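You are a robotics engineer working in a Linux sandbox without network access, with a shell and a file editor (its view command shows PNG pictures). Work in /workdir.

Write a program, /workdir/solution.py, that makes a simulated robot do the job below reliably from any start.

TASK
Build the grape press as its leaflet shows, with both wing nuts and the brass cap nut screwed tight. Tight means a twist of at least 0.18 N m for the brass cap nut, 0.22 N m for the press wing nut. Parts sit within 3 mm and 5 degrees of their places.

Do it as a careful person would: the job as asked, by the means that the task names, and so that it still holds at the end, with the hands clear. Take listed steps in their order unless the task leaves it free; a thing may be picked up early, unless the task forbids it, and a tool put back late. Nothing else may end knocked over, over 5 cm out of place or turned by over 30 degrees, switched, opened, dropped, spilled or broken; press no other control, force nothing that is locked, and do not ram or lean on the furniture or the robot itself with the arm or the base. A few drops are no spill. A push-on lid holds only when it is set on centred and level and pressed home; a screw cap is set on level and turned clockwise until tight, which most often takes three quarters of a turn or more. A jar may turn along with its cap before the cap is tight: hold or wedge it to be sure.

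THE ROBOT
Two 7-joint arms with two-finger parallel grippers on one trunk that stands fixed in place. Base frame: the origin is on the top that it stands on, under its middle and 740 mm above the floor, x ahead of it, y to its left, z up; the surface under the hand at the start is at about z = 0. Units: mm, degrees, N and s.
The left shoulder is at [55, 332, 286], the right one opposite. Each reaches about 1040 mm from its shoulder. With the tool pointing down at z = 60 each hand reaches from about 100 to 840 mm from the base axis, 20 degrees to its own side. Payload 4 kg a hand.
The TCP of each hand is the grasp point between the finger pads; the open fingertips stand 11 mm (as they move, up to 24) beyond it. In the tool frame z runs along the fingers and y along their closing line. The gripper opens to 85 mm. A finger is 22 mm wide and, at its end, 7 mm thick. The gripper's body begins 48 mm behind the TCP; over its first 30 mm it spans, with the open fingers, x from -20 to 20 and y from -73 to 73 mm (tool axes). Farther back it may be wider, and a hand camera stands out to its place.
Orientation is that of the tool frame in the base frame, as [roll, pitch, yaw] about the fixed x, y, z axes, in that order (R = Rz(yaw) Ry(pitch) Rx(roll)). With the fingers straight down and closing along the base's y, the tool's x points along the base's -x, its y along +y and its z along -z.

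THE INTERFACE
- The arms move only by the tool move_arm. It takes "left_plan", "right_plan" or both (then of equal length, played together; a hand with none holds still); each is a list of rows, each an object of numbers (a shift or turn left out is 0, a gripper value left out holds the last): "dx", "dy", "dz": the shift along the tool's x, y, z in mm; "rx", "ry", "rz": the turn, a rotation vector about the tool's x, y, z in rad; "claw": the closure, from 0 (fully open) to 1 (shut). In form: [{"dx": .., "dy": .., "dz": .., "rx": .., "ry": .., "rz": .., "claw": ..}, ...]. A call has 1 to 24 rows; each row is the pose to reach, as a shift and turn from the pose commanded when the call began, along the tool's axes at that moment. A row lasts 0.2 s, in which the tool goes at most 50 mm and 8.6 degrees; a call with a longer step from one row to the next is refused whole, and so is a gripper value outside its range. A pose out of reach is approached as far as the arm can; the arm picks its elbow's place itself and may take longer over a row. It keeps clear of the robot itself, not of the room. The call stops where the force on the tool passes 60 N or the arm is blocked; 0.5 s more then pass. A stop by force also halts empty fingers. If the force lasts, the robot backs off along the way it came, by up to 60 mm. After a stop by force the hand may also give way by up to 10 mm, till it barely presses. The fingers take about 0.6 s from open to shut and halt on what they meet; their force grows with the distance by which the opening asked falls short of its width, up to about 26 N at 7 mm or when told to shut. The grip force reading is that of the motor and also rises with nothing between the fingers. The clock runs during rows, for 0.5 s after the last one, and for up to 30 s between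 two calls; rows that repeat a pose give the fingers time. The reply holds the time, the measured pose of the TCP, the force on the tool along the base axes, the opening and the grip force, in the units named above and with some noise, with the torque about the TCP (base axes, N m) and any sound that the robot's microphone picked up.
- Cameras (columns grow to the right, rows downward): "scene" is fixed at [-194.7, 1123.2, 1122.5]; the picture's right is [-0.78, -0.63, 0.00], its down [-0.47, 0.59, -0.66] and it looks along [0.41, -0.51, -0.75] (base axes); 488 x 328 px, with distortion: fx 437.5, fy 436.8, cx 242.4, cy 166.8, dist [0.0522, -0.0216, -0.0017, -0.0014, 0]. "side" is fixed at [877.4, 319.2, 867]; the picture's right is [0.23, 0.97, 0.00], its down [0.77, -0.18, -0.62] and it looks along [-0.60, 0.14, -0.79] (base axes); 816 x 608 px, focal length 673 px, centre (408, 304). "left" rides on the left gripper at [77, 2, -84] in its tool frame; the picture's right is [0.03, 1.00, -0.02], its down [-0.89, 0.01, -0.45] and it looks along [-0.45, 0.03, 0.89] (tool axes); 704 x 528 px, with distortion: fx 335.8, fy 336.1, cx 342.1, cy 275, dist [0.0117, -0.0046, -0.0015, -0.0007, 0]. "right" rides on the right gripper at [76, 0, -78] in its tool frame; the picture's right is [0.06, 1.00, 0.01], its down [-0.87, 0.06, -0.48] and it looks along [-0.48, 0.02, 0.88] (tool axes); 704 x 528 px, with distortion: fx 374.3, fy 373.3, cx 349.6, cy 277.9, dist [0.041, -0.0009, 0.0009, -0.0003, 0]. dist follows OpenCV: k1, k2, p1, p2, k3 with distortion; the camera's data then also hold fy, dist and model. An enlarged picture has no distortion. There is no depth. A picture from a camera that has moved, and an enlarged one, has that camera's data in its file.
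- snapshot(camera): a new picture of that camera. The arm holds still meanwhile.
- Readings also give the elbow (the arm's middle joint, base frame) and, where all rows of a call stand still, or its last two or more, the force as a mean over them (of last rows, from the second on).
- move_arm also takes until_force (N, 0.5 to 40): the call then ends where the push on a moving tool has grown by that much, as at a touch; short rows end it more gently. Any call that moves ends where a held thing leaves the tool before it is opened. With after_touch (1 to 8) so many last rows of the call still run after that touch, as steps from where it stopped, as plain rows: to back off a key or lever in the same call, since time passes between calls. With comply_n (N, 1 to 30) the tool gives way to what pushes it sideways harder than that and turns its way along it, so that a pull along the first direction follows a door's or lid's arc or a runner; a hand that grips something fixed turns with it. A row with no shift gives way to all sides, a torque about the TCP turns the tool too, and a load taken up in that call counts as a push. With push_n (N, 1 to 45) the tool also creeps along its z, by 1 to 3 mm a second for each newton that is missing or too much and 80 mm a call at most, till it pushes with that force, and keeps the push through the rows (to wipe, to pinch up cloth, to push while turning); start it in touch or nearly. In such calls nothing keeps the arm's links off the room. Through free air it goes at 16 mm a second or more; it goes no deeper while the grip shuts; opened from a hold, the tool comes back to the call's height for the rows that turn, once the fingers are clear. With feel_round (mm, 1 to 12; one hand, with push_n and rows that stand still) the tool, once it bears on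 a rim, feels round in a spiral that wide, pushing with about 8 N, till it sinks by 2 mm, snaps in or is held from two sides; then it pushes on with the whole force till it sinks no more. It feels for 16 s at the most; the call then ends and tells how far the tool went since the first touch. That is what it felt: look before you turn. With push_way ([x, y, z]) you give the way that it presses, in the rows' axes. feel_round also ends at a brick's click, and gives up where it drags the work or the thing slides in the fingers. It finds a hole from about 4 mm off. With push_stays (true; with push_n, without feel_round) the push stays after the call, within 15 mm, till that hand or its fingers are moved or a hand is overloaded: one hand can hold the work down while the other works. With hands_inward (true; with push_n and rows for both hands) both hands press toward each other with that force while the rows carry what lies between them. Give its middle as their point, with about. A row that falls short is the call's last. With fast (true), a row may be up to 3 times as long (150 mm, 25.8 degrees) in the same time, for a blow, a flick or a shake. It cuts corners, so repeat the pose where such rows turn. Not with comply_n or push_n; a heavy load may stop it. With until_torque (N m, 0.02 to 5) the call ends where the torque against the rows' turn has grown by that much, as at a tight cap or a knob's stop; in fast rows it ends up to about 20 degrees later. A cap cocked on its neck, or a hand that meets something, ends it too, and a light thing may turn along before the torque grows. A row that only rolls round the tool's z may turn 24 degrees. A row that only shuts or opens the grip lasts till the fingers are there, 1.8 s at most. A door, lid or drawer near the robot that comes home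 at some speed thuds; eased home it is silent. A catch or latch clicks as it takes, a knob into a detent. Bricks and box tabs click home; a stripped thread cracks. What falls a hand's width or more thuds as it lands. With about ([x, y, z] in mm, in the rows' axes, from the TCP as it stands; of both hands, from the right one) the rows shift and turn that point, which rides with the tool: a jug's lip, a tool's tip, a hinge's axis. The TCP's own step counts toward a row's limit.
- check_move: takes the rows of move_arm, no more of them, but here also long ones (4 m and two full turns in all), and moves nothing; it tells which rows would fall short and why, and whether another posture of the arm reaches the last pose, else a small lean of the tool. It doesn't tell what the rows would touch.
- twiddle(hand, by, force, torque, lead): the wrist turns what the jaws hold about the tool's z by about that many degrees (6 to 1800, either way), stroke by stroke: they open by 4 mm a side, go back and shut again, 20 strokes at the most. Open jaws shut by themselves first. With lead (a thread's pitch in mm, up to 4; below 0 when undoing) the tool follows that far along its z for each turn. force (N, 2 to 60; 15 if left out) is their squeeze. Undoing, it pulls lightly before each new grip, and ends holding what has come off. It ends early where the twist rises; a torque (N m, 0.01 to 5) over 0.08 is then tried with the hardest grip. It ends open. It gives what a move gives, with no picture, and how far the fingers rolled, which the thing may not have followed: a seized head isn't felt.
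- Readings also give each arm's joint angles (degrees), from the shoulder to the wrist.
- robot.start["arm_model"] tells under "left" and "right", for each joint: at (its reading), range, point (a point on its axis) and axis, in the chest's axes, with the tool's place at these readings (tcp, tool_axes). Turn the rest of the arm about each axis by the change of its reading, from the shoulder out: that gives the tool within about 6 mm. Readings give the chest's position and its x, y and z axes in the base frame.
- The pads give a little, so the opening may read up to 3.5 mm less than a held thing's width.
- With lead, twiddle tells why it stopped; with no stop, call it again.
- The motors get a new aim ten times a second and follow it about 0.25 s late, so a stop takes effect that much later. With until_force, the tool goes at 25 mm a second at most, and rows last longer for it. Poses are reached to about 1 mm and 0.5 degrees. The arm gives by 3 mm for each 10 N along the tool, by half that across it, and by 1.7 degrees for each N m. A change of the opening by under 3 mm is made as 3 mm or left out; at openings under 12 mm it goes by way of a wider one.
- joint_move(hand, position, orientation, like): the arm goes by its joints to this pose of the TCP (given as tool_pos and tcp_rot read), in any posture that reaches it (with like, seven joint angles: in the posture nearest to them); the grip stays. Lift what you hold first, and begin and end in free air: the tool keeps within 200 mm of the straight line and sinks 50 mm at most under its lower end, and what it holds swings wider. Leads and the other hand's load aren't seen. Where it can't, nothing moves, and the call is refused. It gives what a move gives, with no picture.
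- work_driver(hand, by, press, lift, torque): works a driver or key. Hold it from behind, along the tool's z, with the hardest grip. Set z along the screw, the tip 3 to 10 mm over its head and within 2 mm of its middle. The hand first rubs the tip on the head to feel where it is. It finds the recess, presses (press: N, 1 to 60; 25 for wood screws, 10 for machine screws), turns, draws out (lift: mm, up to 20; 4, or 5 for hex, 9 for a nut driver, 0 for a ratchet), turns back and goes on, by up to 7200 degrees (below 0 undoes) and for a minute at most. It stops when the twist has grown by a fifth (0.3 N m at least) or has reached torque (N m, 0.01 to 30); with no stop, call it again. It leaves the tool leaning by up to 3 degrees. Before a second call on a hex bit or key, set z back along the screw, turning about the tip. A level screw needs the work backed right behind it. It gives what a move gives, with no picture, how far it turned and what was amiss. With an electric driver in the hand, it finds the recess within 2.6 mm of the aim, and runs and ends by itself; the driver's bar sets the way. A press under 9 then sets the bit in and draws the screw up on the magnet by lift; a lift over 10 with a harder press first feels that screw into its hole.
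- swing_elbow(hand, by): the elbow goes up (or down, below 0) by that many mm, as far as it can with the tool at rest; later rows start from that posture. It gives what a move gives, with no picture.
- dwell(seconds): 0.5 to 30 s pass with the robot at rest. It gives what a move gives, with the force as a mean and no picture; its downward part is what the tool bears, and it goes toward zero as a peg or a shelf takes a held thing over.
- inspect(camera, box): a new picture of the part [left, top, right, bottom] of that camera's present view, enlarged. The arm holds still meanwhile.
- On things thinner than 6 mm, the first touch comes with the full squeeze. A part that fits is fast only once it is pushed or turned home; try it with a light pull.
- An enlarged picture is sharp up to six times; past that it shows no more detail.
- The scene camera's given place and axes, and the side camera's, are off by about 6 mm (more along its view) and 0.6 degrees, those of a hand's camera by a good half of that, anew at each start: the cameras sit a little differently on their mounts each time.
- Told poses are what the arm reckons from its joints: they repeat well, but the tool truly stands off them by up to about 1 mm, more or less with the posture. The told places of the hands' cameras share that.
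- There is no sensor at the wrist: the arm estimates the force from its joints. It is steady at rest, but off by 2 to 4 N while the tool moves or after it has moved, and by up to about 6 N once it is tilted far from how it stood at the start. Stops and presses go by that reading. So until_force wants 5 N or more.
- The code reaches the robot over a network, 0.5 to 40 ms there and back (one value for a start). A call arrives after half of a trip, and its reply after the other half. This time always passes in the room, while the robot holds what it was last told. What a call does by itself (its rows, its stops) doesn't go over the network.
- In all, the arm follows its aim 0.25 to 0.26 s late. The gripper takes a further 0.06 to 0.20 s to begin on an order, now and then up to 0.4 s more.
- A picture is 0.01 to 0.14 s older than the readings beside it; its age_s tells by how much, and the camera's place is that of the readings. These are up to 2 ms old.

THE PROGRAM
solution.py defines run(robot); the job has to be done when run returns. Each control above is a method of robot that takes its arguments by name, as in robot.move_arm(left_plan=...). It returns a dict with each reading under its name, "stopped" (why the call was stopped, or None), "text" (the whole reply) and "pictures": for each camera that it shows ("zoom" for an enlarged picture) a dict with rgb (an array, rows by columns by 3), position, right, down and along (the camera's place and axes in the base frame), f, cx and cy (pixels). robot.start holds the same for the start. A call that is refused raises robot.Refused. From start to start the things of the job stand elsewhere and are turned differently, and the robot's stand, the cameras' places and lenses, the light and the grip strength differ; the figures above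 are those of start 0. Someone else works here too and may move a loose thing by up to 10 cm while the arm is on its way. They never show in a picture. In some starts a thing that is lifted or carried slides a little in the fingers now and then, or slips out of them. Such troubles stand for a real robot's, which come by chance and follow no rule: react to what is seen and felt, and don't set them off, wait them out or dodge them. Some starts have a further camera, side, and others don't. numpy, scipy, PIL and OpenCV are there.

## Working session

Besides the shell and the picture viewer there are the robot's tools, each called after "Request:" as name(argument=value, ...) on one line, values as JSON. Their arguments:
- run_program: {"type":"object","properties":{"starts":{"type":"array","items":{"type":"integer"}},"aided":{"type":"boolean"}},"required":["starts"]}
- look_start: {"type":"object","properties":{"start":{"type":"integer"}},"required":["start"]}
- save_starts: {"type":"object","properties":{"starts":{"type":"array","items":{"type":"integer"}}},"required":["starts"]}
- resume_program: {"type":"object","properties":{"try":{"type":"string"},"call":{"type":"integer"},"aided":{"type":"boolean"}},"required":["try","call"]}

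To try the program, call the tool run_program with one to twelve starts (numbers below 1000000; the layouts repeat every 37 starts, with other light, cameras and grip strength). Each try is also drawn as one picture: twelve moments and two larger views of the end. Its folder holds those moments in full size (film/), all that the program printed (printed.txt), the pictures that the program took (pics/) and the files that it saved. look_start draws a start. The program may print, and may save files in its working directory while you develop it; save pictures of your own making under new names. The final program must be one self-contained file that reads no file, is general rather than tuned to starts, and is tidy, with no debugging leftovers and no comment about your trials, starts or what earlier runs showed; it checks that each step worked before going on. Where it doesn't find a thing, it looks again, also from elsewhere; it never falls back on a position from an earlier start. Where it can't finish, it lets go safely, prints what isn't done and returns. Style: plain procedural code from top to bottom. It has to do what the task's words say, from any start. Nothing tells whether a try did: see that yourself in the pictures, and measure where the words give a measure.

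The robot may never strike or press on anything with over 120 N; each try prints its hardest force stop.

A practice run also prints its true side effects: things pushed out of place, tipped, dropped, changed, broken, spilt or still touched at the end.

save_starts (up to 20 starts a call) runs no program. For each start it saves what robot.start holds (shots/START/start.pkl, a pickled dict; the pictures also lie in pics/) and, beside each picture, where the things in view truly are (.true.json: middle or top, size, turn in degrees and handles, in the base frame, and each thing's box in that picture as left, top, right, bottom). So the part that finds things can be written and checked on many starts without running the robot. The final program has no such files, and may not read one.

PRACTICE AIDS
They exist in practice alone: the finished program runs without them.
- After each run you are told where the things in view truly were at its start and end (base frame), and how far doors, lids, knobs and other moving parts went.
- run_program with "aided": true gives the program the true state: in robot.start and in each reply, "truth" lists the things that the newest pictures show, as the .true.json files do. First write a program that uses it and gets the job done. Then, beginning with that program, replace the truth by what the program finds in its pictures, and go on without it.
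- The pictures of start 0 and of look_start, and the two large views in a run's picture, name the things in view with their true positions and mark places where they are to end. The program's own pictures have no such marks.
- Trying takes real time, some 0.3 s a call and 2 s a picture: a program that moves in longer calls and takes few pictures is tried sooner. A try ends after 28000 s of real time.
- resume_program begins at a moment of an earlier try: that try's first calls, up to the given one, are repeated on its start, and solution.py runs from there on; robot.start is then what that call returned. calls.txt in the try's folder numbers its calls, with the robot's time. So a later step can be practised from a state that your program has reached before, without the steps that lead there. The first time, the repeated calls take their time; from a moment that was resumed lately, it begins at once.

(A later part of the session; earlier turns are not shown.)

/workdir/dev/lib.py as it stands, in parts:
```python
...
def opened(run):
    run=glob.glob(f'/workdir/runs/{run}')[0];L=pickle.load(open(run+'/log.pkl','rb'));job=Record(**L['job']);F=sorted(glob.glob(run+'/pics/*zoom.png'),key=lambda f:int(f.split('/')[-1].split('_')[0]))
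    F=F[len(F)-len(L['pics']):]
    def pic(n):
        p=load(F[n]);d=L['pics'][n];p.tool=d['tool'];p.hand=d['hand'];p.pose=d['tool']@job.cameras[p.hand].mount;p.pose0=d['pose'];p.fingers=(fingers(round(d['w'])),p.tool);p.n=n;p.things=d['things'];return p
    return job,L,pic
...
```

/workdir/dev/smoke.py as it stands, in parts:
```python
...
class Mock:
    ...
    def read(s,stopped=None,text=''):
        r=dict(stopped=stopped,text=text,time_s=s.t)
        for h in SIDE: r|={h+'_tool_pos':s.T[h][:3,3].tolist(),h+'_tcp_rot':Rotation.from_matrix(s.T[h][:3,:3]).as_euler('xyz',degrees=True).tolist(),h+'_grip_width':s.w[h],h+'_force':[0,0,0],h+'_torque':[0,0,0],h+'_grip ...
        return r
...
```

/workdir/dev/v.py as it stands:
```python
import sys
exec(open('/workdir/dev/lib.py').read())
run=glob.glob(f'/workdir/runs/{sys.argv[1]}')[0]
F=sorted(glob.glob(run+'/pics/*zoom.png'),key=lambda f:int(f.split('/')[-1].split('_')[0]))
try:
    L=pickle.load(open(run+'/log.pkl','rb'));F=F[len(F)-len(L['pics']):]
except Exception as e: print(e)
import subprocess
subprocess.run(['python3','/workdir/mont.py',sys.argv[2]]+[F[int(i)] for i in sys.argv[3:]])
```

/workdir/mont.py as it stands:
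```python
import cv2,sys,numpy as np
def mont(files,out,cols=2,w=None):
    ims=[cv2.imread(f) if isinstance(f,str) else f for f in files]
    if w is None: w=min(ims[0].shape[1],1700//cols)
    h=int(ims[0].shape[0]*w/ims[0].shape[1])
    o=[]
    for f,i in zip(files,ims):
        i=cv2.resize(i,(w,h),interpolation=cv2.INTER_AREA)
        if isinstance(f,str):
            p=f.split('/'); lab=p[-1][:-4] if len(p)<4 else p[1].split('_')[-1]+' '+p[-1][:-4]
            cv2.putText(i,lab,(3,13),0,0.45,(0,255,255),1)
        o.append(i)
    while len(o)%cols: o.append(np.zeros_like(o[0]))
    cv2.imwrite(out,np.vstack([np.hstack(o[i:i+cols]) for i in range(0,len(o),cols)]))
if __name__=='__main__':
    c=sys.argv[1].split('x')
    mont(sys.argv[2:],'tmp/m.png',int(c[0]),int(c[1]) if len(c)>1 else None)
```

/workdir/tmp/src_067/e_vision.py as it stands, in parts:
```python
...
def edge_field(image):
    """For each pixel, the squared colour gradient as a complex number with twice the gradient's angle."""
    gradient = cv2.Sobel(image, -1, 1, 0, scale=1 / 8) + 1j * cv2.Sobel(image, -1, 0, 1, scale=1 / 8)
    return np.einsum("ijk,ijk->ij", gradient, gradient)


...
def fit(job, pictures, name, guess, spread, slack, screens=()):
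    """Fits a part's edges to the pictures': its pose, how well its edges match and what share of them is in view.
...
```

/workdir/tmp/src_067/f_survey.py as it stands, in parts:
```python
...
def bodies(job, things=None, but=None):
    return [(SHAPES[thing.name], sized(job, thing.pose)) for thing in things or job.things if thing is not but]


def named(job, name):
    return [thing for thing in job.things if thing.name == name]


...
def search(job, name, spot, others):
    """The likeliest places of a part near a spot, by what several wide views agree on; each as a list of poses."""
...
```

```bash
cd /workdir && python3 dev/v.py 070_start159 3x560 96 101 102 103 104 136; grep "sight p\|guide p\|held p" runs/070_start159/printed.txt | cut -c1-60 | paste - - - - | cut -c1-220; sed -n '120,229p' src/e_vision.py
```

```text
   sight p38 True 0.60 sh 1.00 [ 0.4  1.1 -0.2] [-0.   0.1 -	   guide p39 0.62 sh 0.88 [-0.1 -0.1 -0.5] [-0.2 -0.1 -2. ]	   sight p40 True 0.68 sh 1.00 [ 1.4 -0.1 -0.2] [ 0. -0. -0.	   sight p41 True 0.61 sh 1.00 [0.6 0.
   guide p42 0.60 sh 0.88 [ 0.1 -0.  -0.3] [-0.1 -0.1  2. ]	   held p45 0.50 sh 0.89 [-0.3 -0.1 -0.3] [-0.1 -0.3 -0. ] w	   sight p46 True 0.62 sh 0.97 [ 0.2 -0.   0.1] [-0.2  0.6  	   sight p47 True 0.49 sh 0.88 [ 0.3 -
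   guide p48 0.57 sh 0.72 [ 0.1 -0.4 -0.3] [-0.  -0.   0.2]	   held p51 0.13 sh 0.85 [-0.  0.  0.] [0. 0. 0.] w -0.1	   sight p52 True 0.53 sh 0.92 [-0.1 -0.9 -0.3] [-0.3  0.1  	   sight p53 True 0.53 sh 1.00 [-0.  -0.8 
   guide p54 0.56 sh 0.73 [0.  0.5 0.5] [ 0.1 -0.  -0.1]	   held p57 0.45 sh 0.88 [ 0.8  3.3 -1.5] [ 2.8 -0.6 -0.1] w	   sight p58 True 0.61 sh 0.83 [ 0.5 -2.4 -0.5] [-1.2  0.  -	   sight p59 True 0.47 sh 0.88 [-1.4 -2.6
   guide p60 0.55 sh 0.73 [ 0.4 -0.2 -0.1] [ 0.  -0.1 -0.3]	   held p63 0.57 sh 0.85 [ 0.9  2.  -1.1] [ 1.8 -0.7 -0.3] w	   sight p64 True 0.42 sh 0.94 [ 0.1 -0.3  0. ] [-0.4 -0.1  	   sight p65 True 0.46 sh 0.88 [ 0.7 -
   guide p66 0.51 sh 0.73 [ 0.3 -0.2 -0.7] [ 0.  -0.1  0.1]	   held p69 0.52 sh 0.82 [ 0.9  2.4 -2.3] [ 2.3 -0.7  0.2] w	   sight p70 True 0.38 sh 0.94 [ 0.3 -0.5 -0.2] [ 0.4 -0.  -	   sight p71 True 0.48 sh 0.92 [0.3 0.
   guide p72 0.38 sh 0.89 [-0.   0.2 -0.9] [ 0.  -0.2 -0.2]	   held p75 0.36 sh 0.85 [ 0.7 -0.1 -6.4] [-0.  -0.6  0.1] w	   sight p76 True 0.45 sh 0.92 [-2.1 -0.3  0.6] [-0.2  0.8 -	   sight p77 True 0.56 sh 0.89 [ 0.1 -
   guide p78 0.38 sh 0.88 [-0.1  0.1 -1.1] [ 0.  -0.   0.5]	   held p81 0.43 sh 0.87 [ 0.6 -0.1 -0.4] [-0.  -0.8  0.1] w	   sight p82 True 0.58 sh 0.75 [-1.  -0.4  0.3] [-0.4  0.9  	   sight p83 True 0.38 sh 0.91 [ 1.4 -
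   guide p84 0.51 sh 0.87 [-0.2  0.3 -0.7] [ 0.  -0.1  0. ]	   held p87 0.34 sh 0.85 [-0.3  0.4 -1.1] [ 0.3  0.  -0.1] w	   sight p88 True 0.54 sh 0.75 [-1.7  0.3  0.3] [0.3 1.1 0.2	   sight p89 True 0.38 sh 0.89 [ 1.3 -
   guide p90 0.47 sh 0.87 [-0.2  0.  -0.7] [-0. -0.  0.]	   held p93 0.48 sh 0.85 [-0.7 -0.3 -0.2] [-0.2  0.2  0.2] w	   sight p94 True 0.49 sh 0.74 [-1.3  0.6  0.2] [ 0.2  0.9 -	   sight p95 True 0.38 sh 0.92 [-1.3  1.3
   guide p96 0.45 sh 0.89 [ 0.1  0.3 -1.2] [ 0.1 -0.1 -0.4]	   held p99 0.40 sh 0.90 [ 0.2  0.4 -0.1] [ 0.1 -0.5 -1.2] w	   sight p100 True 0.55 sh 0.91 [-0.2 -0.1  0.6] [-0.1  0.3 	   sight p101 False 0.28 sh 0.91 [-1.2
    before, here, after = np.sqrt([across[:, :-2], across[:, 1:-1], across[:, 2:]])
    peak = (here > before) & (here >= after)
    return (steps[1:-1] + peak * 0.5 * (before - after) / np.minimum(before - 2 * here + after, -1e-9),
            peak * (across / (samples[..., 2] + picture.grain))[:, 1:-1] ** 2)


def edges_in_view(job, picture, name, pose, screens):
    """The points and the directions of a part's edges that a picture can show, and their share of all that face it."""
    form, placing, eye = SHAPES[name], sized(job, pose), picture.pose[:3, 3]
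    points, ways = outline(form, apply(inv(placing), eye))
    places = apply(placing, points)
    facing = ~hidden_by([(form, placing)], places, eye)
    seen = facing & inside(picture, project(picture, places), 4)
    seen[seen] = ~hidden_by([picture.fingers, *screens], places[seen], eye)
    return Record(picture=picture, points=points[seen], ways=ways[seen], share=seen.sum() / max(facing.sum(), 1))


def edge_matches(job, view, pose, reach):
    """For each edge point: its normal, its length and how it moves with the pose, and the picture's edges near it."""
    pixels = project(view.picture, apply(sized(job, pose), view.points))
    tangents = (project(view.picture, apply(sized(job, pose), view.points + view.ways / 10)) - pixels) * 10
    lengths = norm(tangents, axis=1) + 1e-12
    normals = tangents[:, ::-1] * (-1, 1) / lengths[:, None]
    moved = [project(view.picture, apply(sized(job, nudged(pose, step)), view.points)) for step in np.eye(6) / 100]
    slopes = ((moved - pixels) * normals).sum(2).T * 100
    return normals, lengths, slopes, *edges_across(view.picture, pixels, normals, reach)


def fit(job, pictures, name, guess, spread, slack, screens=()):
    """Fits a part's edges to the pictures': its pose, how well its edges match and what share of them is in view.

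    spread: how far the pose may be from the guess along and about level axes; slack: how far the edges may be;
    screens: the bodies that may hide it."""
    stiffness = inv(level_steps(guess, spread).T @ level_steps(guess, spread))
    pixels_per_mm = pictures[0].focal / norm((pictures[0].pose - guess)[:3, 3])
    finest = max(1.0, 0.25 * min(len(pictures), 2) * pixels_per_mm)
    pose, moved = guess, np.zeros(6)
    for stage, blur in enumerate([*np.geomspace(max(slack * pixels_per_mm, finest), finest, 6), finest]):
        if stage in (0, 4):
            views = [edges_in_view(job, picture, name, pose, screens) for picture in pictures]
            views = [view for view in views if len(view.points) >= 12]
            if not views:
                return Record(pose=guess, score=0.0, share=0.0)
        matches = [edge_matches(job, view, pose, int(3 * blur) + 1) for view in views]
        normals, lengths, slopes, offsets, weights = map(np.concatenate, zip(*matches))
        worth, step = np.minimum(lengths / pixels_per_mm, 1), np.zeros(6)
        for _ in range(5):
            pull = weights * np.exp(-0.5 * ((offsets - (slopes @ step)[:, None]) / blur) ** 2)
            trust = 0.3 * worth / (pull.sum(1) + 0.3) / blur ** 2
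            step = np.linalg.solve(slopes.T @ (slopes * (trust * pull.sum(1))[:, None]) + stiffness,
                                   slopes.T @ (trust * (pull * offsets).sum(1)) - stiffness @ moved)
        pose, moved = nudged(pose, step), moved + step
    bearings = np.array([(np.cos(a), np.sin(a)) for a in np.arange(8) * np.pi / 8])
    owners = np.repeat(np.eye(len(views)), [len(view.points) for view in views], axis=1)
    votes = owners[:, None] * worth * (0.05 + (bearings @ normals.T) ** 4)
    return Record(pose=pose, score=(votes @ pull.max(1) / votes.sum(2)).min(1).mean(),
                  share=sum(view.share for view in views) / len(pictures))


def best_of(sightings):
    return max(sightings, key=lambda sighting: sighting.score)


def fit_round(job, pictures, name, guess, spread, screens=()):
    """The best of the fits that begin all round a guess, as a single one may settle on the wrong edges."""
    steps = [side * step for step in level_steps(guess, spread) for side in (-1, 1) if norm(step) > 0.9]
    return best_of([fit(job, pictures, name, guess, spread, slack, screens) for slack in (0.8, 2)]
                   + [fit(job, pictures, name, nudged(guess, step), spread, 1, screens) for step in steps])


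def locate(job, picture, name, guess, reach, turning, spread, count=3, screens=()):
    """Sightings of a part that is shifted and turned from the guess by up to so much, the best first."""
    part = PARTS[name]
    cell = part.cell if reach > 40 else part.cell / 2
    pitch = np.degrees(2.5 * cell / part.radius)
    steps = int(min(turning, part.period / 2) / pitch + 0.5)
    poses = scan(job, picture, name, guess, reach, np.arange(-steps, steps + 1) * pitch, cell, count)
    sightings = [fit(job, [picture], name, pose, spread, cell, screens) for pose in poses or [guess]]
    sightings.sort(key=lambda sighting: -sighting.score)
    if part.lookalike and turning > part.lookalike and sightings[0].score > part.sure / 2:
        turned = [fit(job, [picture], name, sightings[0].pose @ turn(z=yaw), spread, cell, screens)
                  for yaw in range(0, part.period, part.lookalike)]
        sightings[0] = best_of(turned)
    return sightings


def take_picture(job, hand, frame):
    shot = job.robot.inspect(camera=hand, box=[int(edge) for edge in frame])["pictures"]["zoom"]
    image = cv2.GaussianBlur(np.log(np.float32(shot["rgb"]) + 20), (0, 0), 0.8)
    field = edge_field(image)
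    tool = camera_pose(shot) @ inv(job.cameras[hand].told)
    return Record(tool=tool, pose=tool @ job.cameras[hand].mount, frame=frame, image=image,
                  focal=shot["f"], centre=np.array([shot["cx"], shot["cy"]]),
                  edges=np.dstack([field.real, field.imag, abs(field)]), grain=4 * np.median(abs(field)) + 2e-5,
                  fingers=(fingers(round(opening(job, hand))), tool))


def seen_at(job, hand, tool, points):
    """Where points show in a hand camera's whole view, as shares of its width and height."""
    camera = job.cameras[hand]
    return project(Record(pose=tool @ camera.mount, focal=camera.focal, centre=camera.centre), points) / camera.frame


def look(job, hand, point, radius):
    """An enlarged picture of what lies within a radius of a point."""
    camera, tool = job.cameras[hand], tool_pose(job, hand)
    depth = apply(inv(tool @ camera.mount), point)[2]
    half = np.clip(camera.focal * radius / max(depth, 1) / camera.frame[1], 1 / 12, 1 / 2)
    middle = np.clip(seen_at(job, hand, tool, point), half, 1 - half)
    return take_picture(job, hand, np.r_[(middle - half) * camera.frame, (middle + half) * camera.frame])
```

View /workdir/tmp/m.png

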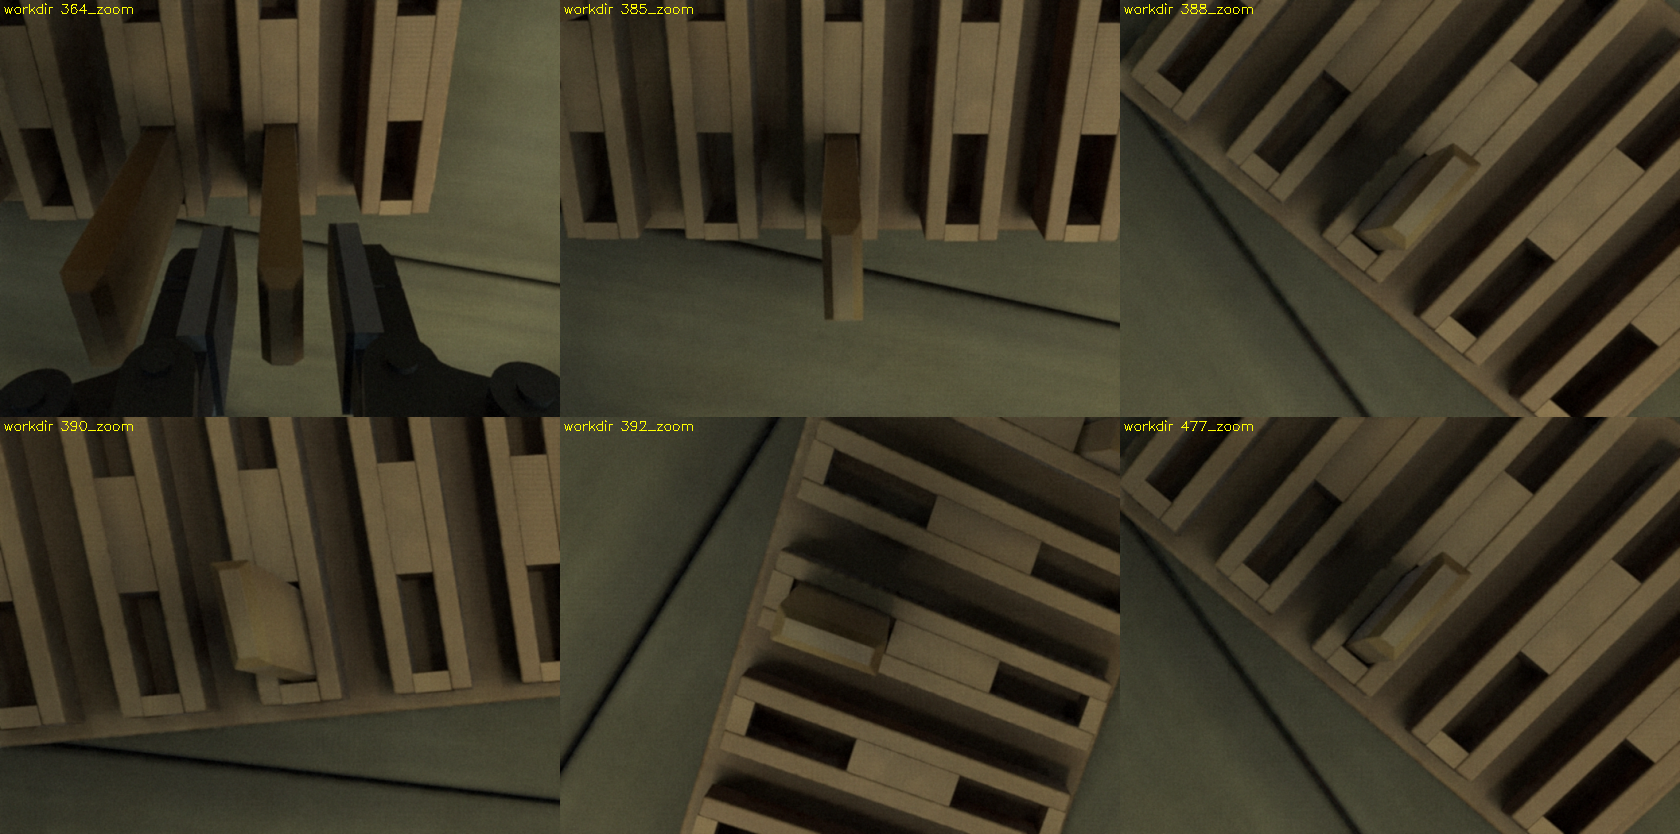

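```bash
cd /workdir; cat dev/v.py; cat dev/stats.py
```

```text
import sys
exec(open('/workdir/dev/lib.py').read())
run=glob.glob(f'/workdir/runs/{sys.argv[1]}')[0]
F=sorted(glob.glob(run+'/pics/*zoom.png'),key=lambda f:int(f.split('/')[-1].split('_')[0]))
try:
    L=pickle.load(open(run+'/log.pkl','rb'));F=F[len(F)-len(L['pics']):]
except Exception as e: print(e)
import subprocess
subprocess.run(['python3','/workdir/mont.py',sys.argv[2]]+[F[int(i)] for i in sys.argv[3:]])
import sys,glob,re,numpy as np,collections
D=collections.defaultdict(list)
for f in glob.glob(f'/workdir/runs/{sys.argv[1]}_*/printed.txt'):
    for l in open(f):
        m=re.search(r'TAKE ([a-z ]+) \(',l)
        if m: name=m[1];ph='a';continue
        if l.startswith('   took'): ph='c'
        m=re.match(r'   (held|base|sight|guide) p\d+ (?:True |False )?([\d.]+) sh ([\d.]+) \[(.*?)\] \[(.*?)\]',l)
        if m:
            D[name,ph+m[1]].append([float(m[2]),float(m[3]),*map(float,m[4].split()),*map(float,m[5].split())])
            if ph=='a': ph='b'
np.set_printoptions(precision=1,suppress=True,linewidth=200)
for k in sorted(D):
    A=np.array(D[k]);print('%-9s %-7s n%3d score %s med %.2f share %.2f'%(*k,len(A),' '.join('%.2f'%x for x in np.sort(A[:,0])[:3]),np.median(A[:,0]),A[:,1].min()),'mean',A[:,2:5].mean(0),'sd',A[:,2:].std(0))
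```

```bash
cd /workdir && python3 dev/stats.py '0[567][0-4]' ; grep -h "sight p[0-9]* False" runs/0[4-7]*/printed.txt | wc -l; cat > dev/t26.py <<'EOF'
import glob,re,collections
D=collections.defaultdict(list)
for f in sorted(glob.glob('/workdir/runs/0[4-7]*/printed.txt')):
    T=open(f).read().split('\n');name=None
    for i,l in enumerate(T):
        m=re.search(r'TAKE ([a-z ]+) \(',l)
        if m: name=m[1];ph='pre'
        if l.startswith('   took'): ph='post'
        m=re.match(r'   sight p(\d+) (True|False) ([\d.]+) sh ([\d.]+)',l)
        if m and name and float(m[3])<0.42: D[name,ph].append((float(m[3]),m[2][0],f.split('/')[3].replace('_start',':'),m[1]))
for k in sorted(D): print(k,len(D[k]),*['%.2f%s %s p%s;'%x for x in sorted(D[k]) if .14<x[0]<.36])
EOF
python3 dev/t26.py
```

```text
cap nut   aguide  n 53 score 0.16 0.20 0.31 med 0.40 share 1.00 mean [ 0.6 -0.2  1.3] sd [1.6 1.1 0.6 0.1 0.1 1.4]
cap nut   asight  n 18 score 0.06 0.59 0.62 med 0.77 share 1.00 mean [-0.3  0.3 -0. ] sd [1.6 1.7 0.7 0.  0.1 0. ]
cap nut   bguide  n 70 score 0.04 0.53 0.57 med 0.76 share 1.00 mean [-0.   0.  -0.2] sd [0.3 0.3 0.5 0.  0.  1.4]
cap nut   bsight  n 53 score 0.65 0.67 0.71 med 0.80 share 1.00 mean [ 0.3  0.  -0.2] sd [0.9 0.9 0.4 0.  0.  0.1]
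cap nut   cbase   n 46 score 0.38 0.40 0.41 med 0.50 share 0.44 mean [-0. -0. -0.] sd [0.5 0.4 0.1 0.  0.  0.1]
cap nut   cguide  n 15 score 0.15 0.31 0.33 med 0.38 share 1.00 mean [ 0.2 -0.3  1.6] sd [2.  1.5 0.8 0.1 0.  1. ]
cap nut   cheld   n 46 score 0.50 0.50 0.52 med 0.62 share 0.73 mean [-0.3  0.  -0.5] sd [0.5 0.3 0.5 0.2 0.3 0. ]
cap nut   csight  n 67 score 0.04 0.14 0.27 med 0.79 share 0.87 mean [-0.3 -0.2 -0.1] sd [1.5 2.3 0.3 0.5 0.2 0. ]
crossbar  asight  n 76 score 0.04 0.05 0.05 med 0.57 share 0.89 mean [0.2 0.3 0.1] sd [1.4 1.8 0.6 0.  0.1 0.6]
crossbar  bguide  n 72 score 0.04 0.32 0.33 med 0.42 share 0.62 mean [-0.1 -0.  -0.2] sd [0.6 0.4 0.3 0.1 0.4 0.2]
crossbar  cbase   n 52 score 0.42 0.46 0.47 med 0.57 share 0.06 mean [-0.1 -0.  -0. ] sd [0.5 0.5 0.  0.  0.  0.1]
crossbar  cheld   n 52 score 0.33 0.33 0.36 med 0.42 share 0.61 mean [-0.2  0.1 -0.4] sd [0.5 0.3 1.3 0.2 0.6 0.2]
crossbar  csight  n 55 score 0.08 0.13 0.42 med 0.50 share 0.87 mean [-0.1  0.   0. ] sd [1.4 0.6 0.4 0.2 0.2 0.4]
handle    asight  n 51 score 0.01 0.02 0.46 med 0.53 share 1.00 mean [-0.3  0.1 -0.3] sd [1.5 0.9 0.5 0.  0.  1.1]
handle    bguide  n 49 score 0.01 0.05 0.32 med 0.47 share 0.86 mean [-0.1  0.1 -0.1] sd [0.4 0.3 0.3 0.1 0.2 0.5]
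handle    cbase   n 48 score 0.38 0.47 0.51 med 0.75 share 0.18 mean [-0.2  0.1  0.2] sd [0.9 0.8 0.1 0.  0.  0.3]
handle    cheld   n 48 score 0.34 0.34 0.35 med 0.47 share 0.78 mean [-0.1  0.  -0.5] sd [0.3 0.2 1.  0.1 0.5 0.2]
handle    csight  n 47 score 0.01 0.41 0.43 med 0.52 share 0.95 mean [-0.2 -0.3 -0.6] sd [0.9 1.8 0.3 0.7 0.2 1.8]
hoop      asight  n 88 score 0.01 0.01 0.29 med 0.70 share 0.86 mean [ 0.1 -0.2 -0.1] sd [ 1.2  1.2  0.6  0.2  0.1 25.3]
hoop      bguide  n 75 score 0.01 0.02 0.35 med 0.68 share 0.45 mean [ 0. -0. -0.] sd [0.3 0.4 0.3 0.1 0.1 0.2]
hoop      cbase   n 61 score 0.41 0.43 0.45 med 0.52 share 0.32 mean [ 0.   0.1 -0.2] sd [0.4 0.5 0.1 0.  0.  0.1]
hoop      cheld   n 53 score 0.43 0.47 0.47 med 0.60 share 0.33 mean [ 0.1  0.  -1.3] sd [0.4 0.4 2.3 0.7 0.6 0.1]
hoop      csight  n 63 score 0.02 0.24 0.58 med 0.66 share 0.90 mean [ 0.5 -0.4 -0.7] sd [ 2.1  1.9  1.   1.2  0.7 40.3]
stave     asight  n657 score 0.02 0.05 0.06 med 0.62 share 0.51 mean [ 0.  -0.1  0.1] sd [1.3 1.  0.6 0.9 0.6 0.8]
stave     bguide  n619 score 0.01 0.24 0.26 med 0.60 share 0.40 mean [ 0.   0.  -0.4] sd [0.4 0.3 0.5 0.1 0.1 0.2]
stave     cbase   n564 score 0.41 0.41 0.41 med 0.54 share 0.43 mean [ 0. -0.  0.] sd [0.4 0.5 0.2 0.  0.  0.1]
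stave     cheld   n561 score 0.13 0.25 0.31 med 0.56 share 0.68 mean [ 0.1  0.1 -1. ] sd [1.3 0.7 1.3 0.6 0.9 0.4]
stave     csight  n586 score 0.12 0.13 0.13 med 0.66 share 0.65 mean [-0.2 -0.1  0.2] sd [0.9 0.6 0.3 0.5 0.5 0.6]
strainer  asight  n 81 score 0.01 0.02 0.02 med 0.67 share 0.82 mean [-0.  -0.2 -0.7] sd [1.2 1.5 0.8 0.2 0.2 0.4]
strainer  bguide  n 74 score 0.01 0.01 0.02 med 0.64 share 0.59 mean [-0.1  0.  -0.2] sd [0.5 0.3 0.4 0.1 0.2 1.4]
strainer  cbase   n 60 score 0.40 0.44 0.45 med 0.52 share 0.46 mean [ 0.   0.1 -0.2] sd [0.4 0.4 0.4 0.  0.  0.1]
strainer  cheld   n 60 score 0.38 0.41 0.47 med 0.58 share 0.76 mean [-0.1  0.  -0.3] sd [0.4 0.3 0.7 0.3 1.9 0. ]
strainer  csight  n 65 score 0.08 0.52 0.54 med 0.67 share 0.62 mean [ 0.1 -0.1 -0.2] sd [0.7 0.6 0.4 0.2 0.2 0. ]
washer    asight  n105 score 0.01 0.02 0.09 med 0.81 share 1.00 mean [-0.1  0.2  0.1] sd [1.5 1.4 0.4 0.  0.  0. ]
washer    bguide  n102 score 0.01 0.03 0.04 med 0.79 share 1.00 mean [ 0.   0.1 -0.2] sd [0.3 0.3 0.4 0.1 0.1 1.4]
washer    cbase   n 92 score 0.18 0.32 0.32 med 0.48 share 0.02 mean [-0.1 -0.1  0. ] sd [0.6 0.6 0.2 0.  0.  0.2]
washer    cheld   n 92 score 0.48 0.48 0.48 med 0.65 share 0.78 mean [-0.2 -0.  -0.5] sd [0.4 0.4 0.4 0.5 0.5 0. ]
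washer    csight  n 98 score 0.62 0.65 0.66 med 0.80 share 0.63 mean [ 0.1 -0.   0.1] sd [0.9 0.8 0.2 0.5 0.5 0. ]
wing nut  asight  n134 score 0.01 0.01 0.01 med 0.74 share 1.00 mean [ 0.1 -0.1 -0.4] sd [1.  1.6 0.4 0.  0.  1.1]
wing nut  bguide  n130 score 0.02 0.02 0.02 med 0.72 share 0.97 mean [0. 0. 0.] sd [0.3 0.3 0.4 0.1 0.1 0.2]
wing nut  cbase   n 94 score 0.51 0.51 0.54 med 0.69 share 0.39 mean [0.1 0.  0.1] sd [0.8 1.  0.1 0.  0.  0. ]
wing nut  cheld   n 93 score 0.55 0.58 0.58 med 0.68 share 0.89 mean [-0.1  0.  -0.4] sd [0.4 0.2 0.4 0.2 0.4 1.6]
wing nut  csight  n126 score 0.25 0.52 0.56 med 0.74 share 0.85 mean [ 0.  -0.1 -0.3] sd [0.7 0.4 0.4 0.2 0.3 1.5]
92
('cap nut', 'post') 7 0.27F 054:131 p198; 0.33F 054:127 p189;
('cap nut', 'pre') 1
('crossbar', 'post') 4
('crossbar', 'pre') 4
('handle', 'post') 5 0.32T 041:27 p164;
('handle', 'pre') 5
('hoop', 'post') 2 0.24F 051:82 p142;
('hoop', 'pre') 3 0.29F 070:170 p115;
('stave', 'post') 29 0.20F 052:91 p111; 0.23F 052:87 p99; 0.28F 048:63 p115;
('stave', 'pre') 39 0.16F 048:63 p177; 0.16F 051:78 p119; 0.16F 051:78 p198; 0.16F 052:91 p105; 0.17F 051:78 p97; 0.18F 046:15 p44; 0.20F 046:15 p32; 0.26F 051:78 p180; 0.28F 046:15 p56; 0.28F 070:159 p101; 0.31F 046:15 p61; 0.32F 048:59 p95; 0.33T 051:80 p107; 0.34T 051:78 p144; 0.35T 041:15 p88; 0.35T 046:15 p39; 0.35T 051:78 p117;
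('strainer', 'post') 1
('strainer', 'pre') 7
('washer', 'pre') 9
('wing nut', 'post') 4 0.17F 048:40 p174; 0.25F 064:136 p129;
('wing nut', 'pre') 5
```

```bash
cd /workdir && cat > dev/t27.py <<'EOF'
exec(open('dev/lib.py').read())
import re
for run in sorted(glob.glob('runs/0[567][034]_*'))+['runs/046_start15','runs/051_start78']:
    try: job,L,pic=opened(run[5:])
    except Exception as e: continue
    T=open(run+'/printed.txt').read()
    M=re.findall(r'TAKE stave[^\n]*\n(?:   str[^\n]*\n)*   sight p(\d+) \w+ ([\d.]+)',T)
    o={}
    for n,s in M:
        p=pic(int(n));o.setdefault(p.hand,[]).append((p.grain*1e5,p.rgb.mean(),float(s)))
    print(run[5:],*['%s n%d grain %.0f mean %.0f score %.2f min %.2f |'%(h[0],len(v),*np.median(v,0),np.min(v,0)[2]) for h,v in o.items()])
EOF
python3 dev/t27.py 2>&1 | sort -k5 -n | tail -60
```

```text
063_start131
053_start116 l n1 grain 43 mean 100 score 0.65 min 0.65 | r n10 grain 66 mean 79 score 0.67 min 0.47 |
064_start135 l n10 grain 47 mean 83 score 0.73 min 0.66 |
053_start122 l n10 grain 48 mean 52 score 0.59 min 0.55 |
064_start141 l n2 grain 49 mean 70 score 0.68 min 0.61 | r n8 grain 58 mean 61 score 0.70 min 0.65 |
070_start164 l n10 grain 50 mean 73 score 0.62 min 0.53 |
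070_start168 l n9 grain 50 mean 61 score 0.72 min 0.60 | r n1 grain 47 mean 65 score 0.71 min 0.71 |
054_start123 l n10 grain 53 mean 55 score 0.65 min 0.52 |
064_start137 l n10 grain 58 mean 83 score 0.67 min 0.60 |
050_start63 l n2 grain 59 mean 62 score 0.68 min 0.65 |
070_start163 l n10 grain 60 mean 87 score 0.70 min 0.54 |
064_start142 l n12 grain 61 mean 71 score 0.69 min 0.56 |
054_start131 l n10 grain 66 mean 58 score 0.64 min 0.51 |
054_start126 l n10 grain 70 mean 52 score 0.66 min 0.60 |
051_start78 l n17 grain 74 mean 58 score 0.66 min 0.02 | r n20 grain 68 mean 110 score 0.52 min 0.07 |
054_start127 l n11 grain 76 mean 52 score 0.61 min 0.49 |
064_start140 l n10 grain 77 mean 69 score 0.76 min 0.58 |
053_start119 l n10 grain 78 mean 68 score 0.57 min 0.46 |
054_start125 l n10 grain 80 mean 71 score 0.71 min 0.67 |
053_start114 l n10 grain 83 mean 53 score 0.61 min 0.51 |
053_start113 l n1 grain 85 mean 60 score 0.54 min 0.54 | r n9 grain 151 mean 58 score 0.61 min 0.47 |
054_start132 r n9 grain 85 mean 66 score 0.65 min 0.60 | l n1 grain 88 mean 63 score 0.58 min 0.58 |
054_start128 l n6 grain 91 mean 85 score 0.55 min 0.51 | r n4 grain 47 mean 84 score 0.62 min 0.58 |
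054_start134 l n2 grain 92 mean 53 score 0.53 min 0.48 | r n8 grain 83 mean 56 score 0.66 min 0.52 |
070_start166 r n10 grain 94 mean 68 score 0.56 min 0.49 |
070_start162 l n10 grain 105 mean 79 score 0.70 min 0.55 |
054_start124 l n11 grain 108 mean 69 score 0.70 min 0.66 |
053_start111 l n10 grain 111 mean 66 score 0.55 min 0.48 |
064_start144 r n1 grain 114 mean 79 score 0.62 min 0.62 | l n9 grain 73 mean 70 score 0.64 min 0.47 |
070_start169 r n8 grain 117 mean 66 score 0.67 min 0.54 | l n2 grain 154 mean 65 score 0.59 min 0.56 |
054_start130 l n10 grain 121 mean 78 score 0.58 min 0.53 |
070_start160 l n10 grain 122 mean 47 score 0.61 min 0.52 |
064_start145 r n10 grain 124 mean 68 score 0.58 min 0.51 | l n1 grain 148 mean 85 score 0.72 min 0.72 |
054_start133 l n10 grain 126 mean 55 score 0.69 min 0.50 |
053_start118 r n10 grain 135 mean 68 score 0.60 min 0.55 |
070_start161 l n10 grain 135 mean 65 score 0.67 min 0.54 |
070_start170 l n10 grain 137 mean 75 score 0.64 min 0.61 |
054_start129 r n10 grain 138 mean 62 score 0.59 min 0.38 |
053_start117 r n10 grain 147 mean 64 score 0.61 min 0.51 |
053_start112 l n13 grain 154 mean 61 score 0.63 min 0.47 |
064_start136 r n8 grain 154 mean 58 score 0.66 min 0.50 | l n2 grain 94 mean 64 score 0.66 min 0.66 |
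070_start165 l n10 grain 161 mean 69 score 0.56 min 0.46 |
053_start121 r n7 grain 164 mean 44 score 0.60 min 0.44 | l n4 grain 191 mean 77 score 0.62 min 0.51 |
053_start115 l n4 grain 170 mean 60 score 0.60 min 0.57 | r n6 grain 50 mean 54 score 0.65 min 0.58 |
070_start167 l n12 grain 172 mean 64 score 0.51 min 0.40 |
046_start15 l n11 grain 201 mean 70 score 0.42 min 0.13 | r n5 grain 183 mean 79 score 0.46 min 0.18 |
070_start159 l n10 grain 218 mean 56 score 0.46 min 0.28 |
064_start139 l n10 grain 219 mean 65 score 0.54 min 0.38 |
064_start146 l n10 grain 246 mean 69 score 0.53 min 0.42 |
064_start138 r n9 grain 276 mean 57 score 0.57 min 0.46 | l n1 grain 54 mean 68 score 0.73 min 0.73 |
053_start120 l n10 grain 316 mean 51 score 0.55 min 0.46 |
064_start143 r n10 grain 365 mean 50 score 0.58 min 0.40 |
```

```bash
cd /workdir && cat >> dev/lib.py <<'EOF'
def reblur(p,s):
    q=Record(**vars(p));q.image=cv2.GaussianBlur(np.log(np.float32(p.rgb)+20),(0,0),s);F=edge_field(q.image)
    q.edges=np.dstack([F.real,F.imag,abs(F)]);q.grain=4*np.median(abs(F))+2e-5;return q
def state_at(job,p):
    job.things=[Record(name=n,pose=T,seat=None) for n,T in p.things];job.base=job.things[0]
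EOF
cat > dev/t28.py <<'EOF'
exec(open('dev/lib.py').read())
import re
S=(0.8,1.1,1.4,1.8,2.4)
for run in ('070_start159','064_start143','070_start167','064_start135'):
    job,L,pic=opened(run);T=open('runs/'+run+'/printed.txt').read();O={}
    for kind_,n,s in re.findall(r'   (sight|guide|base) p(\d+) (?:True |False )?([\d.]+)',T):
        n=int(n);b=max([f for f in L['fits'] if f[0]==n],key=lambda f:f[4]);p=pic(n);state_at(job,p)
        me=min(named(job,b[1]),key=lambda t:norm((t.pose-b[3])[:3,3]))
        R=[fit(job,[reblur(p,s)],b[1],b[3],b[7],0.8,bodies(job,but=me)) for s in S]
        O.setdefault((b[1],kind_,b[4]>.22),[]).append([r.score for r in R]+[norm((r.pose-R[0].pose)[:3,3]) for r in R[1:]])
        if run=='070_start159' and n in(101,95,89): print(n,np.round([r.score for r in R],2),[round(reblur(p,s).grain*1e5) for s in S],p.image.shape,p.focal/norm((p.pose-b[3])[:3,3]))
    print(run)
    for k in sorted(O): print('  ',*k,len(O[k]),np.mean(O[k],0),'min',np.min(O[k],0)[:5])
EOF
python3 dev/t28.py
```

```text
89 [0.38 0.4  0.41 0.39 0.34] [247, 142, 87, 53, 34] (525, 704, 3) 3.6163309126780026
95 [0.38 0.4  0.41 0.4  0.39] [182, 106, 66, 41, 27] (525, 704, 3) 3.614734401046225
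101 [0.29 0.33 0.36 0.37 0.35] [225, 133, 84, 54, 38] (525, 704, 3) 3.612686575763726
070_start159
   base base True 10 [0.44 0.42 0.4  0.36 0.3  0.03 0.06 0.1  0.19] min [0.4  0.39 0.37 0.32 0.26]
   stave guide True 9 [0.49 0.51 0.52 0.52 0.5  0.03 0.04 0.08 0.18] min [0.39 0.39 0.41 0.41 0.37]
   stave sight True 19 [0.48 0.49 0.5  0.49 0.45 0.09 0.17 0.28 0.41] min [0.29 0.33 0.36 0.37 0.33]
   strainer guide True 2 [0.61 0.6  0.58 0.54 0.5  0.03 0.06 0.12 0.18] min [0.6  0.59 0.57 0.53 0.5 ]
   strainer sight True 4 [0.63 0.62 0.6  0.56 0.5  0.05 0.06 0.21 0.39] min [0.6  0.6  0.58 0.53 0.45]
064_start143
   base base True 15 [0.53 0.51 0.48 0.42 0.34 0.02 0.04 0.06 0.14] min [0.48 0.45 0.43 0.36 0.28]
   cap nut guide True 2 [0.62 0.67 0.7  0.71 0.71 0.01 0.02 0.06 0.14] min [0.58 0.63 0.65 0.67 0.67]
   cap nut sight True 2 [0.65 0.69 0.71 0.7  0.69 0.02 0.05 0.07 0.13] min [0.64 0.66 0.67 0.66 0.63]
   crossbar base True 2 [0.66 0.66 0.65 0.63 0.6  0.01 0.03 0.06 0.09] min [0.51 0.5  0.49 0.48 0.45]
   crossbar guide True 1 [0.46 0.46 0.45 0.43 0.38 0.03 0.02 0.04 0.12] min [0.46 0.46 0.45 0.43 0.38]
   crossbar sight True 2 [0.53 0.52 0.5  0.47 0.42 0.02 0.05 0.07 0.17] min [0.51 0.49 0.46 0.43 0.38]
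   handle guide False 1 [0.05 0.05 0.05 0.05 0.04 0.23 0.17 0.3  0.21] min [0.05 0.05 0.05 0.05 0.04]
   handle guide True 1 [0.53 0.52 0.51 0.47 0.42 0.13 0.19 0.21 0.26] min [0.53 0.52 0.51 0.47 0.42]
   handle sight False 1 [0.02 0.02 0.03 0.03 0.03 0.18 0.61 0.47 0.7 ] min [0.02 0.02 0.03 0.03 0.03]
   handle sight True 3 [0.55 0.52 0.48 0.42 0.36 0.02 0.06 0.09 0.18] min [0.48 0.46 0.44 0.39 0.31]
   hoop guide True 1 [0.65 0.65 0.63 0.6  0.5  0.01 0.01 0.01 0.09] min [0.65 0.65 0.63 0.6  0.5 ]
   hoop sight True 2 [0.68 0.66 0.65 0.63 0.59 0.03 0.06 0.1  0.1 ] min [0.65 0.63 0.62 0.59 0.55]
   stave guide True 10 [0.43 0.45 0.45 0.44 0.41 0.03 0.07 0.13 0.19] min [0.31 0.3  0.28 0.25 0.21]
   stave sight True 20 [0.57 0.56 0.55 0.53 0.48 0.12 0.25 0.31 0.41] min [0.4  0.39 0.4  0.41 0.36]
   strainer guide True 1 [0.71 0.68 0.64 0.57 0.51 0.05 0.1  0.18 0.26] min [0.71 0.68 0.64 0.57 0.51]
   strainer sight True 2 [0.71 0.69 0.64 0.58 0.48 0.06 0.11 0.16 0.15] min [0.7  0.69 0.64 0.56 0.44]
   washer base True 2 [0.74 0.71 0.69 0.64 0.57 0.01 0.02 0.04 0.06] min [0.69 0.67 0.64 0.58 0.53]
   washer guide True 2 [0.84 0.84 0.83 0.8  0.72 0.03 0.07 0.12 0.23] min [0.84 0.84 0.83 0.79 0.71]
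   washer sight True 4 [0.79 0.78 0.75 0.72 0.65 0.02 0.05 0.08 0.13] min [0.72 0.73 0.72 0.68 0.6 ]
   wing nut guide True 3 [0.73 0.72 0.7  0.66 0.61 0.03 0.05 0.05 0.1 ] min [0.63 0.64 0.64 0.62 0.59]
   wing nut sight True 6 [0.71 0.7  0.68 0.65 0.58 0.02 0.03 0.06 0.08] min [0.62 0.61 0.61 0.58 0.55]
070_start167
   base base True 15 [0.5  0.48 0.46 0.41 0.34 0.02 0.05 0.08 0.15] min [0.4  0.4  0.4  0.35 0.28]
   cap nut guide True 7 [0.69 0.71 0.72 0.72 0.7  0.04 0.09 0.15 0.25] min [0.64 0.65 0.66 0.64 0.6 ]
   cap nut sight False 1 [0.04 0.05 0.05 0.05 0.05 0.01 0.03 0.07 0.12] min [0.04 0.05 0.05 0.05 0.05]
   cap nut sight True 5 [0.71 0.74 0.75 0.74 0.73 0.03 0.09 0.14 0.23] min [0.65 0.65 0.66 0.64 0.6 ]
   crossbar base True 2 [0.47 0.49 0.49 0.48 0.45 0.1  0.13 0.15 0.11] min [0.4  0.42 0.41 0.39 0.34]
   crossbar guide True 1 [0.36 0.34 0.33 0.32 0.29 0.02 0.05 0.13 0.02] min [0.36 0.34 0.33 0.32 0.29]
   crossbar sight True 2 [0.57 0.55 0.52 0.47 0.43 0.02 0.05 0.07 0.09] min [0.53 0.51 0.48 0.45 0.39]
   handle guide True 1 [0.32 0.33 0.33 0.31 0.3  0.05 0.06 0.12 0.17] min [0.32 0.33 0.33 0.31 0.3 ]
   handle sight True 2 [0.48 0.47 0.45 0.42 0.35 0.03 0.09 0.12 0.2 ] min [0.45 0.45 0.44 0.42 0.34]
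   hoop guide True 1 [0.68 0.68 0.66 0.63 0.51 0.01 0.04 0.05 0.08] min [0.68 0.68 0.66 0.63 0.51]
   hoop sight True 2 [0.71 0.69 0.66 0.62 0.55 0.03 0.04 0.03 0.05] min [0.69 0.68 0.65 0.61 0.51]
   stave guide True 12 [0.54 0.55 0.55 0.54 0.51 0.11 0.17 0.27 0.38] min [0.39 0.41 0.42 0.41 0.35]
   stave sight True 23 [0.54 0.55 0.54 0.52 0.47 0.11 0.19 0.33 0.52] min [0.39 0.41 0.41 0.39 0.34]
   strainer guide True 1 [0.65 0.64 0.62 0.55 0.52 0.01 0.04 0.08 0.13] min [0.65 0.64 0.62 0.55 0.52]
   strainer sight True 2 [0.6  0.58 0.57 0.55 0.5  0.02 0.04 0.09 0.14] min [0.59 0.58 0.56 0.52 0.47]
   washer base True 2 [0.61 0.61 0.61 0.58 0.55 0.02 0.03 0.06 0.09] min [0.58 0.59 0.58 0.54 0.5 ]
   washer guide True 2 [0.74 0.75 0.74 0.71 0.67 0.02 0.04 0.08 0.14] min [0.73 0.74 0.72 0.69 0.65]
   washer sight True 4 [0.74 0.74 0.73 0.72 0.68 0.01 0.01 0.03 0.05] min [0.73 0.72 0.7  0.69 0.62]
   wing nut guide True 2 [0.68 0.69 0.69 0.68 0.62 0.02 0.04 0.05 0.11] min [0.68 0.69 0.69 0.67 0.6 ]
   wing nut sight True 4 [0.69 0.7  0.69 0.66 0.61 0.02 0.03 0.05 0.07] min [0.67 0.67 0.66 0.62 0.58]
064_start135
   base base True 15 [0.58 0.55 0.51 0.45 0.37 0.03 0.05 0.1  0.17] min [0.49 0.44 0.42 0.4  0.31]
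   cap nut guide True 2 [0.8  0.8  0.8  0.78 0.76 0.01 0.04 0.07 0.13] min [0.79 0.79 0.78 0.76 0.73]
   cap nut sight True 2 [0.77 0.77 0.77 0.76 0.73 0.03 0.05 0.07 0.11] min [0.73 0.73 0.73 0.7  0.67]
   crossbar base True 2 [0.64 0.64 0.62 0.6  0.55 0.02 0.03 0.05 0.06] min [0.52 0.51 0.48 0.46 0.42]
   crossbar guide True 1 [0.42 0.42 0.4  0.37 0.35 0.01 0.02 0.03 0.06] min [0.42 0.42 0.4  0.37 0.35]
   crossbar sight True 2 [0.56 0.54 0.52 0.48 0.44 0.03 0.05 0.09 0.16] min [0.53 0.5  0.47 0.44 0.39]
   handle guide True 1 [0.47 0.44 0.42 0.38 0.34 0.1  0.19 0.17 0.06] min [0.47 0.44 0.42 0.38 0.34]
   handle sight True 2 [0.56 0.54 0.51 0.44 0.35 0.05 0.11 0.17 0.16] min [0.56 0.53 0.5  0.43 0.33]
   hoop guide True 1 [0.73 0.71 0.66 0.6  0.48 0.01 0.01 0.02 0.06] min [0.73 0.71 0.66 0.6  0.48]
   hoop sight True 2 [0.73 0.71 0.65 0.58 0.53 0.03 0.03 0.05 0.06] min [0.68 0.67 0.63 0.53 0.45]
   stave guide True 10 [0.71 0.68 0.65 0.6  0.53 0.06 0.12 0.23 0.38] min [0.63 0.61 0.6  0.53 0.44]
   stave sight True 20 [0.73 0.71 0.68 0.64 0.58 0.23 0.31 0.42 0.58] min [0.64 0.61 0.56 0.51 0.46]
   strainer guide True 1 [0.66 0.65 0.64 0.57 0.52 0.02 0.03 0.11 0.21] min [0.66 0.65 0.64 0.57 0.52]
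   strainer sight True 2 [0.63 0.56 0.54 0.54 0.48 1.34 1.43 0.17 0.17] min [0.61 0.55 0.53 0.52 0.44]
   washer base True 2 [0.81 0.78 0.74 0.68 0.61 0.01 0.03 0.04 0.06] min [0.8  0.76 0.72 0.66 0.6 ]
   washer guide True 3 [0.77 0.77 0.74 0.72 0.68 0.02 0.05 0.09 0.16] min [0.76 0.76 0.73 0.71 0.66]
   washer sight True 6 [0.83 0.82 0.82 0.78 0.73 0.03 0.05 0.07 0.1 ] min [0.8  0.81 0.8  0.77 0.68]
   wing nut guide True 2 [0.7  0.69 0.67 0.63 0.57 0.05 0.08 0.13 0.21] min [0.66 0.65 0.63 0.6  0.54]
   wing nut sight True 4 [0.77 0.75 0.72 0.67 0.6  0.03 0.05 0.06 0.08] min [0.73 0.71 0.69 0.66 0.56]
```

```bash
cd /workdir && cat > dev/t29.py <<'EOF'
import glob,re,collections
D=collections.defaultdict(list)
for f in sorted(glob.glob('/workdir/runs/0[4-7]*/printed.txt')):
    if f.split('/')[3]<'048': continue
    T=open(f).read().split('\n');name=None;first=False
    for i,l in enumerate(T):
        m=re.search(r'TAKE ([a-z ]+) \(',l)
        if m: name=m[1]
        if m or 'DRAG' in l or 'found again' in l: first=True
        m=re.search(r'NOTE search \[.*?\] p(\d+) ([\d.]+)/',l)
        if m and first and name:
            first=False;D[name].append((float(m[2]),'T' if 'found again' in T[i+1] else 'F',f.split('/')[3].replace('_start',':'),m[1]))
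for k in sorted(D): print(k,len(D[k]),*['%.2f%s %s p%s;'%x for x in sorted(D[k]) if .13<x[0]<.55]);print()
EOF
python3 dev/t29.py; python3 dev/v.py 070_start159 3x560 50 51 57 120 170 87
```

```text
cap nut 12

crossbar 21

handle 20 0.28F 069:1 p44; 0.29F 069:9 p44; 0.38T 069:9 p35; 0.40T 069:5 p61; 0.42T 069:5 p88; 0.43T 069:5 p52; 0.45T 069:5 p43; 0.45T 069:5 p70; 0.45T 069:5 p79; 0.53T 069:155 p40; 0.53T 069:155 p59;

hoop 10

stave 99 0.14F 048:46 p60; 0.14F 048:70 p71; 0.14F 051:78 p59; 0.15F 049:63 p2; 0.15F 050:63 p2; 0.15F 052:85 p79; 0.16F 048:59 p127; 0.17F 051:84 p81; 0.18F 048:40 p103; 0.18F 048:63 p190; 0.18F 052:92 p40; 0.19F 048:52 p186; 0.20F 051:78 p164; 0.21F 051:78 p120; 0.23F 048:40 p52; 0.23F 048:63 p61; 0.23F 052:92 p108; 0.24F 051:78 p81; 0.26F 051:78 p69; 0.27F 051:78 p98; 0.29F 051:78 p199; 0.32F 051:78 p181; 0.33F 048:63 p116; 0.33F 070:159 p102; 0.49T 050:63 p51; 0.49T 051:76 p68; 0.52T 052:91 p106; 0.53T 050:63 p42; 0.53T 050:63 p45;

strainer 11 0.47T 051:84 p51;

washer 13

wing nut 16 0.16F 064:136 p130;
```

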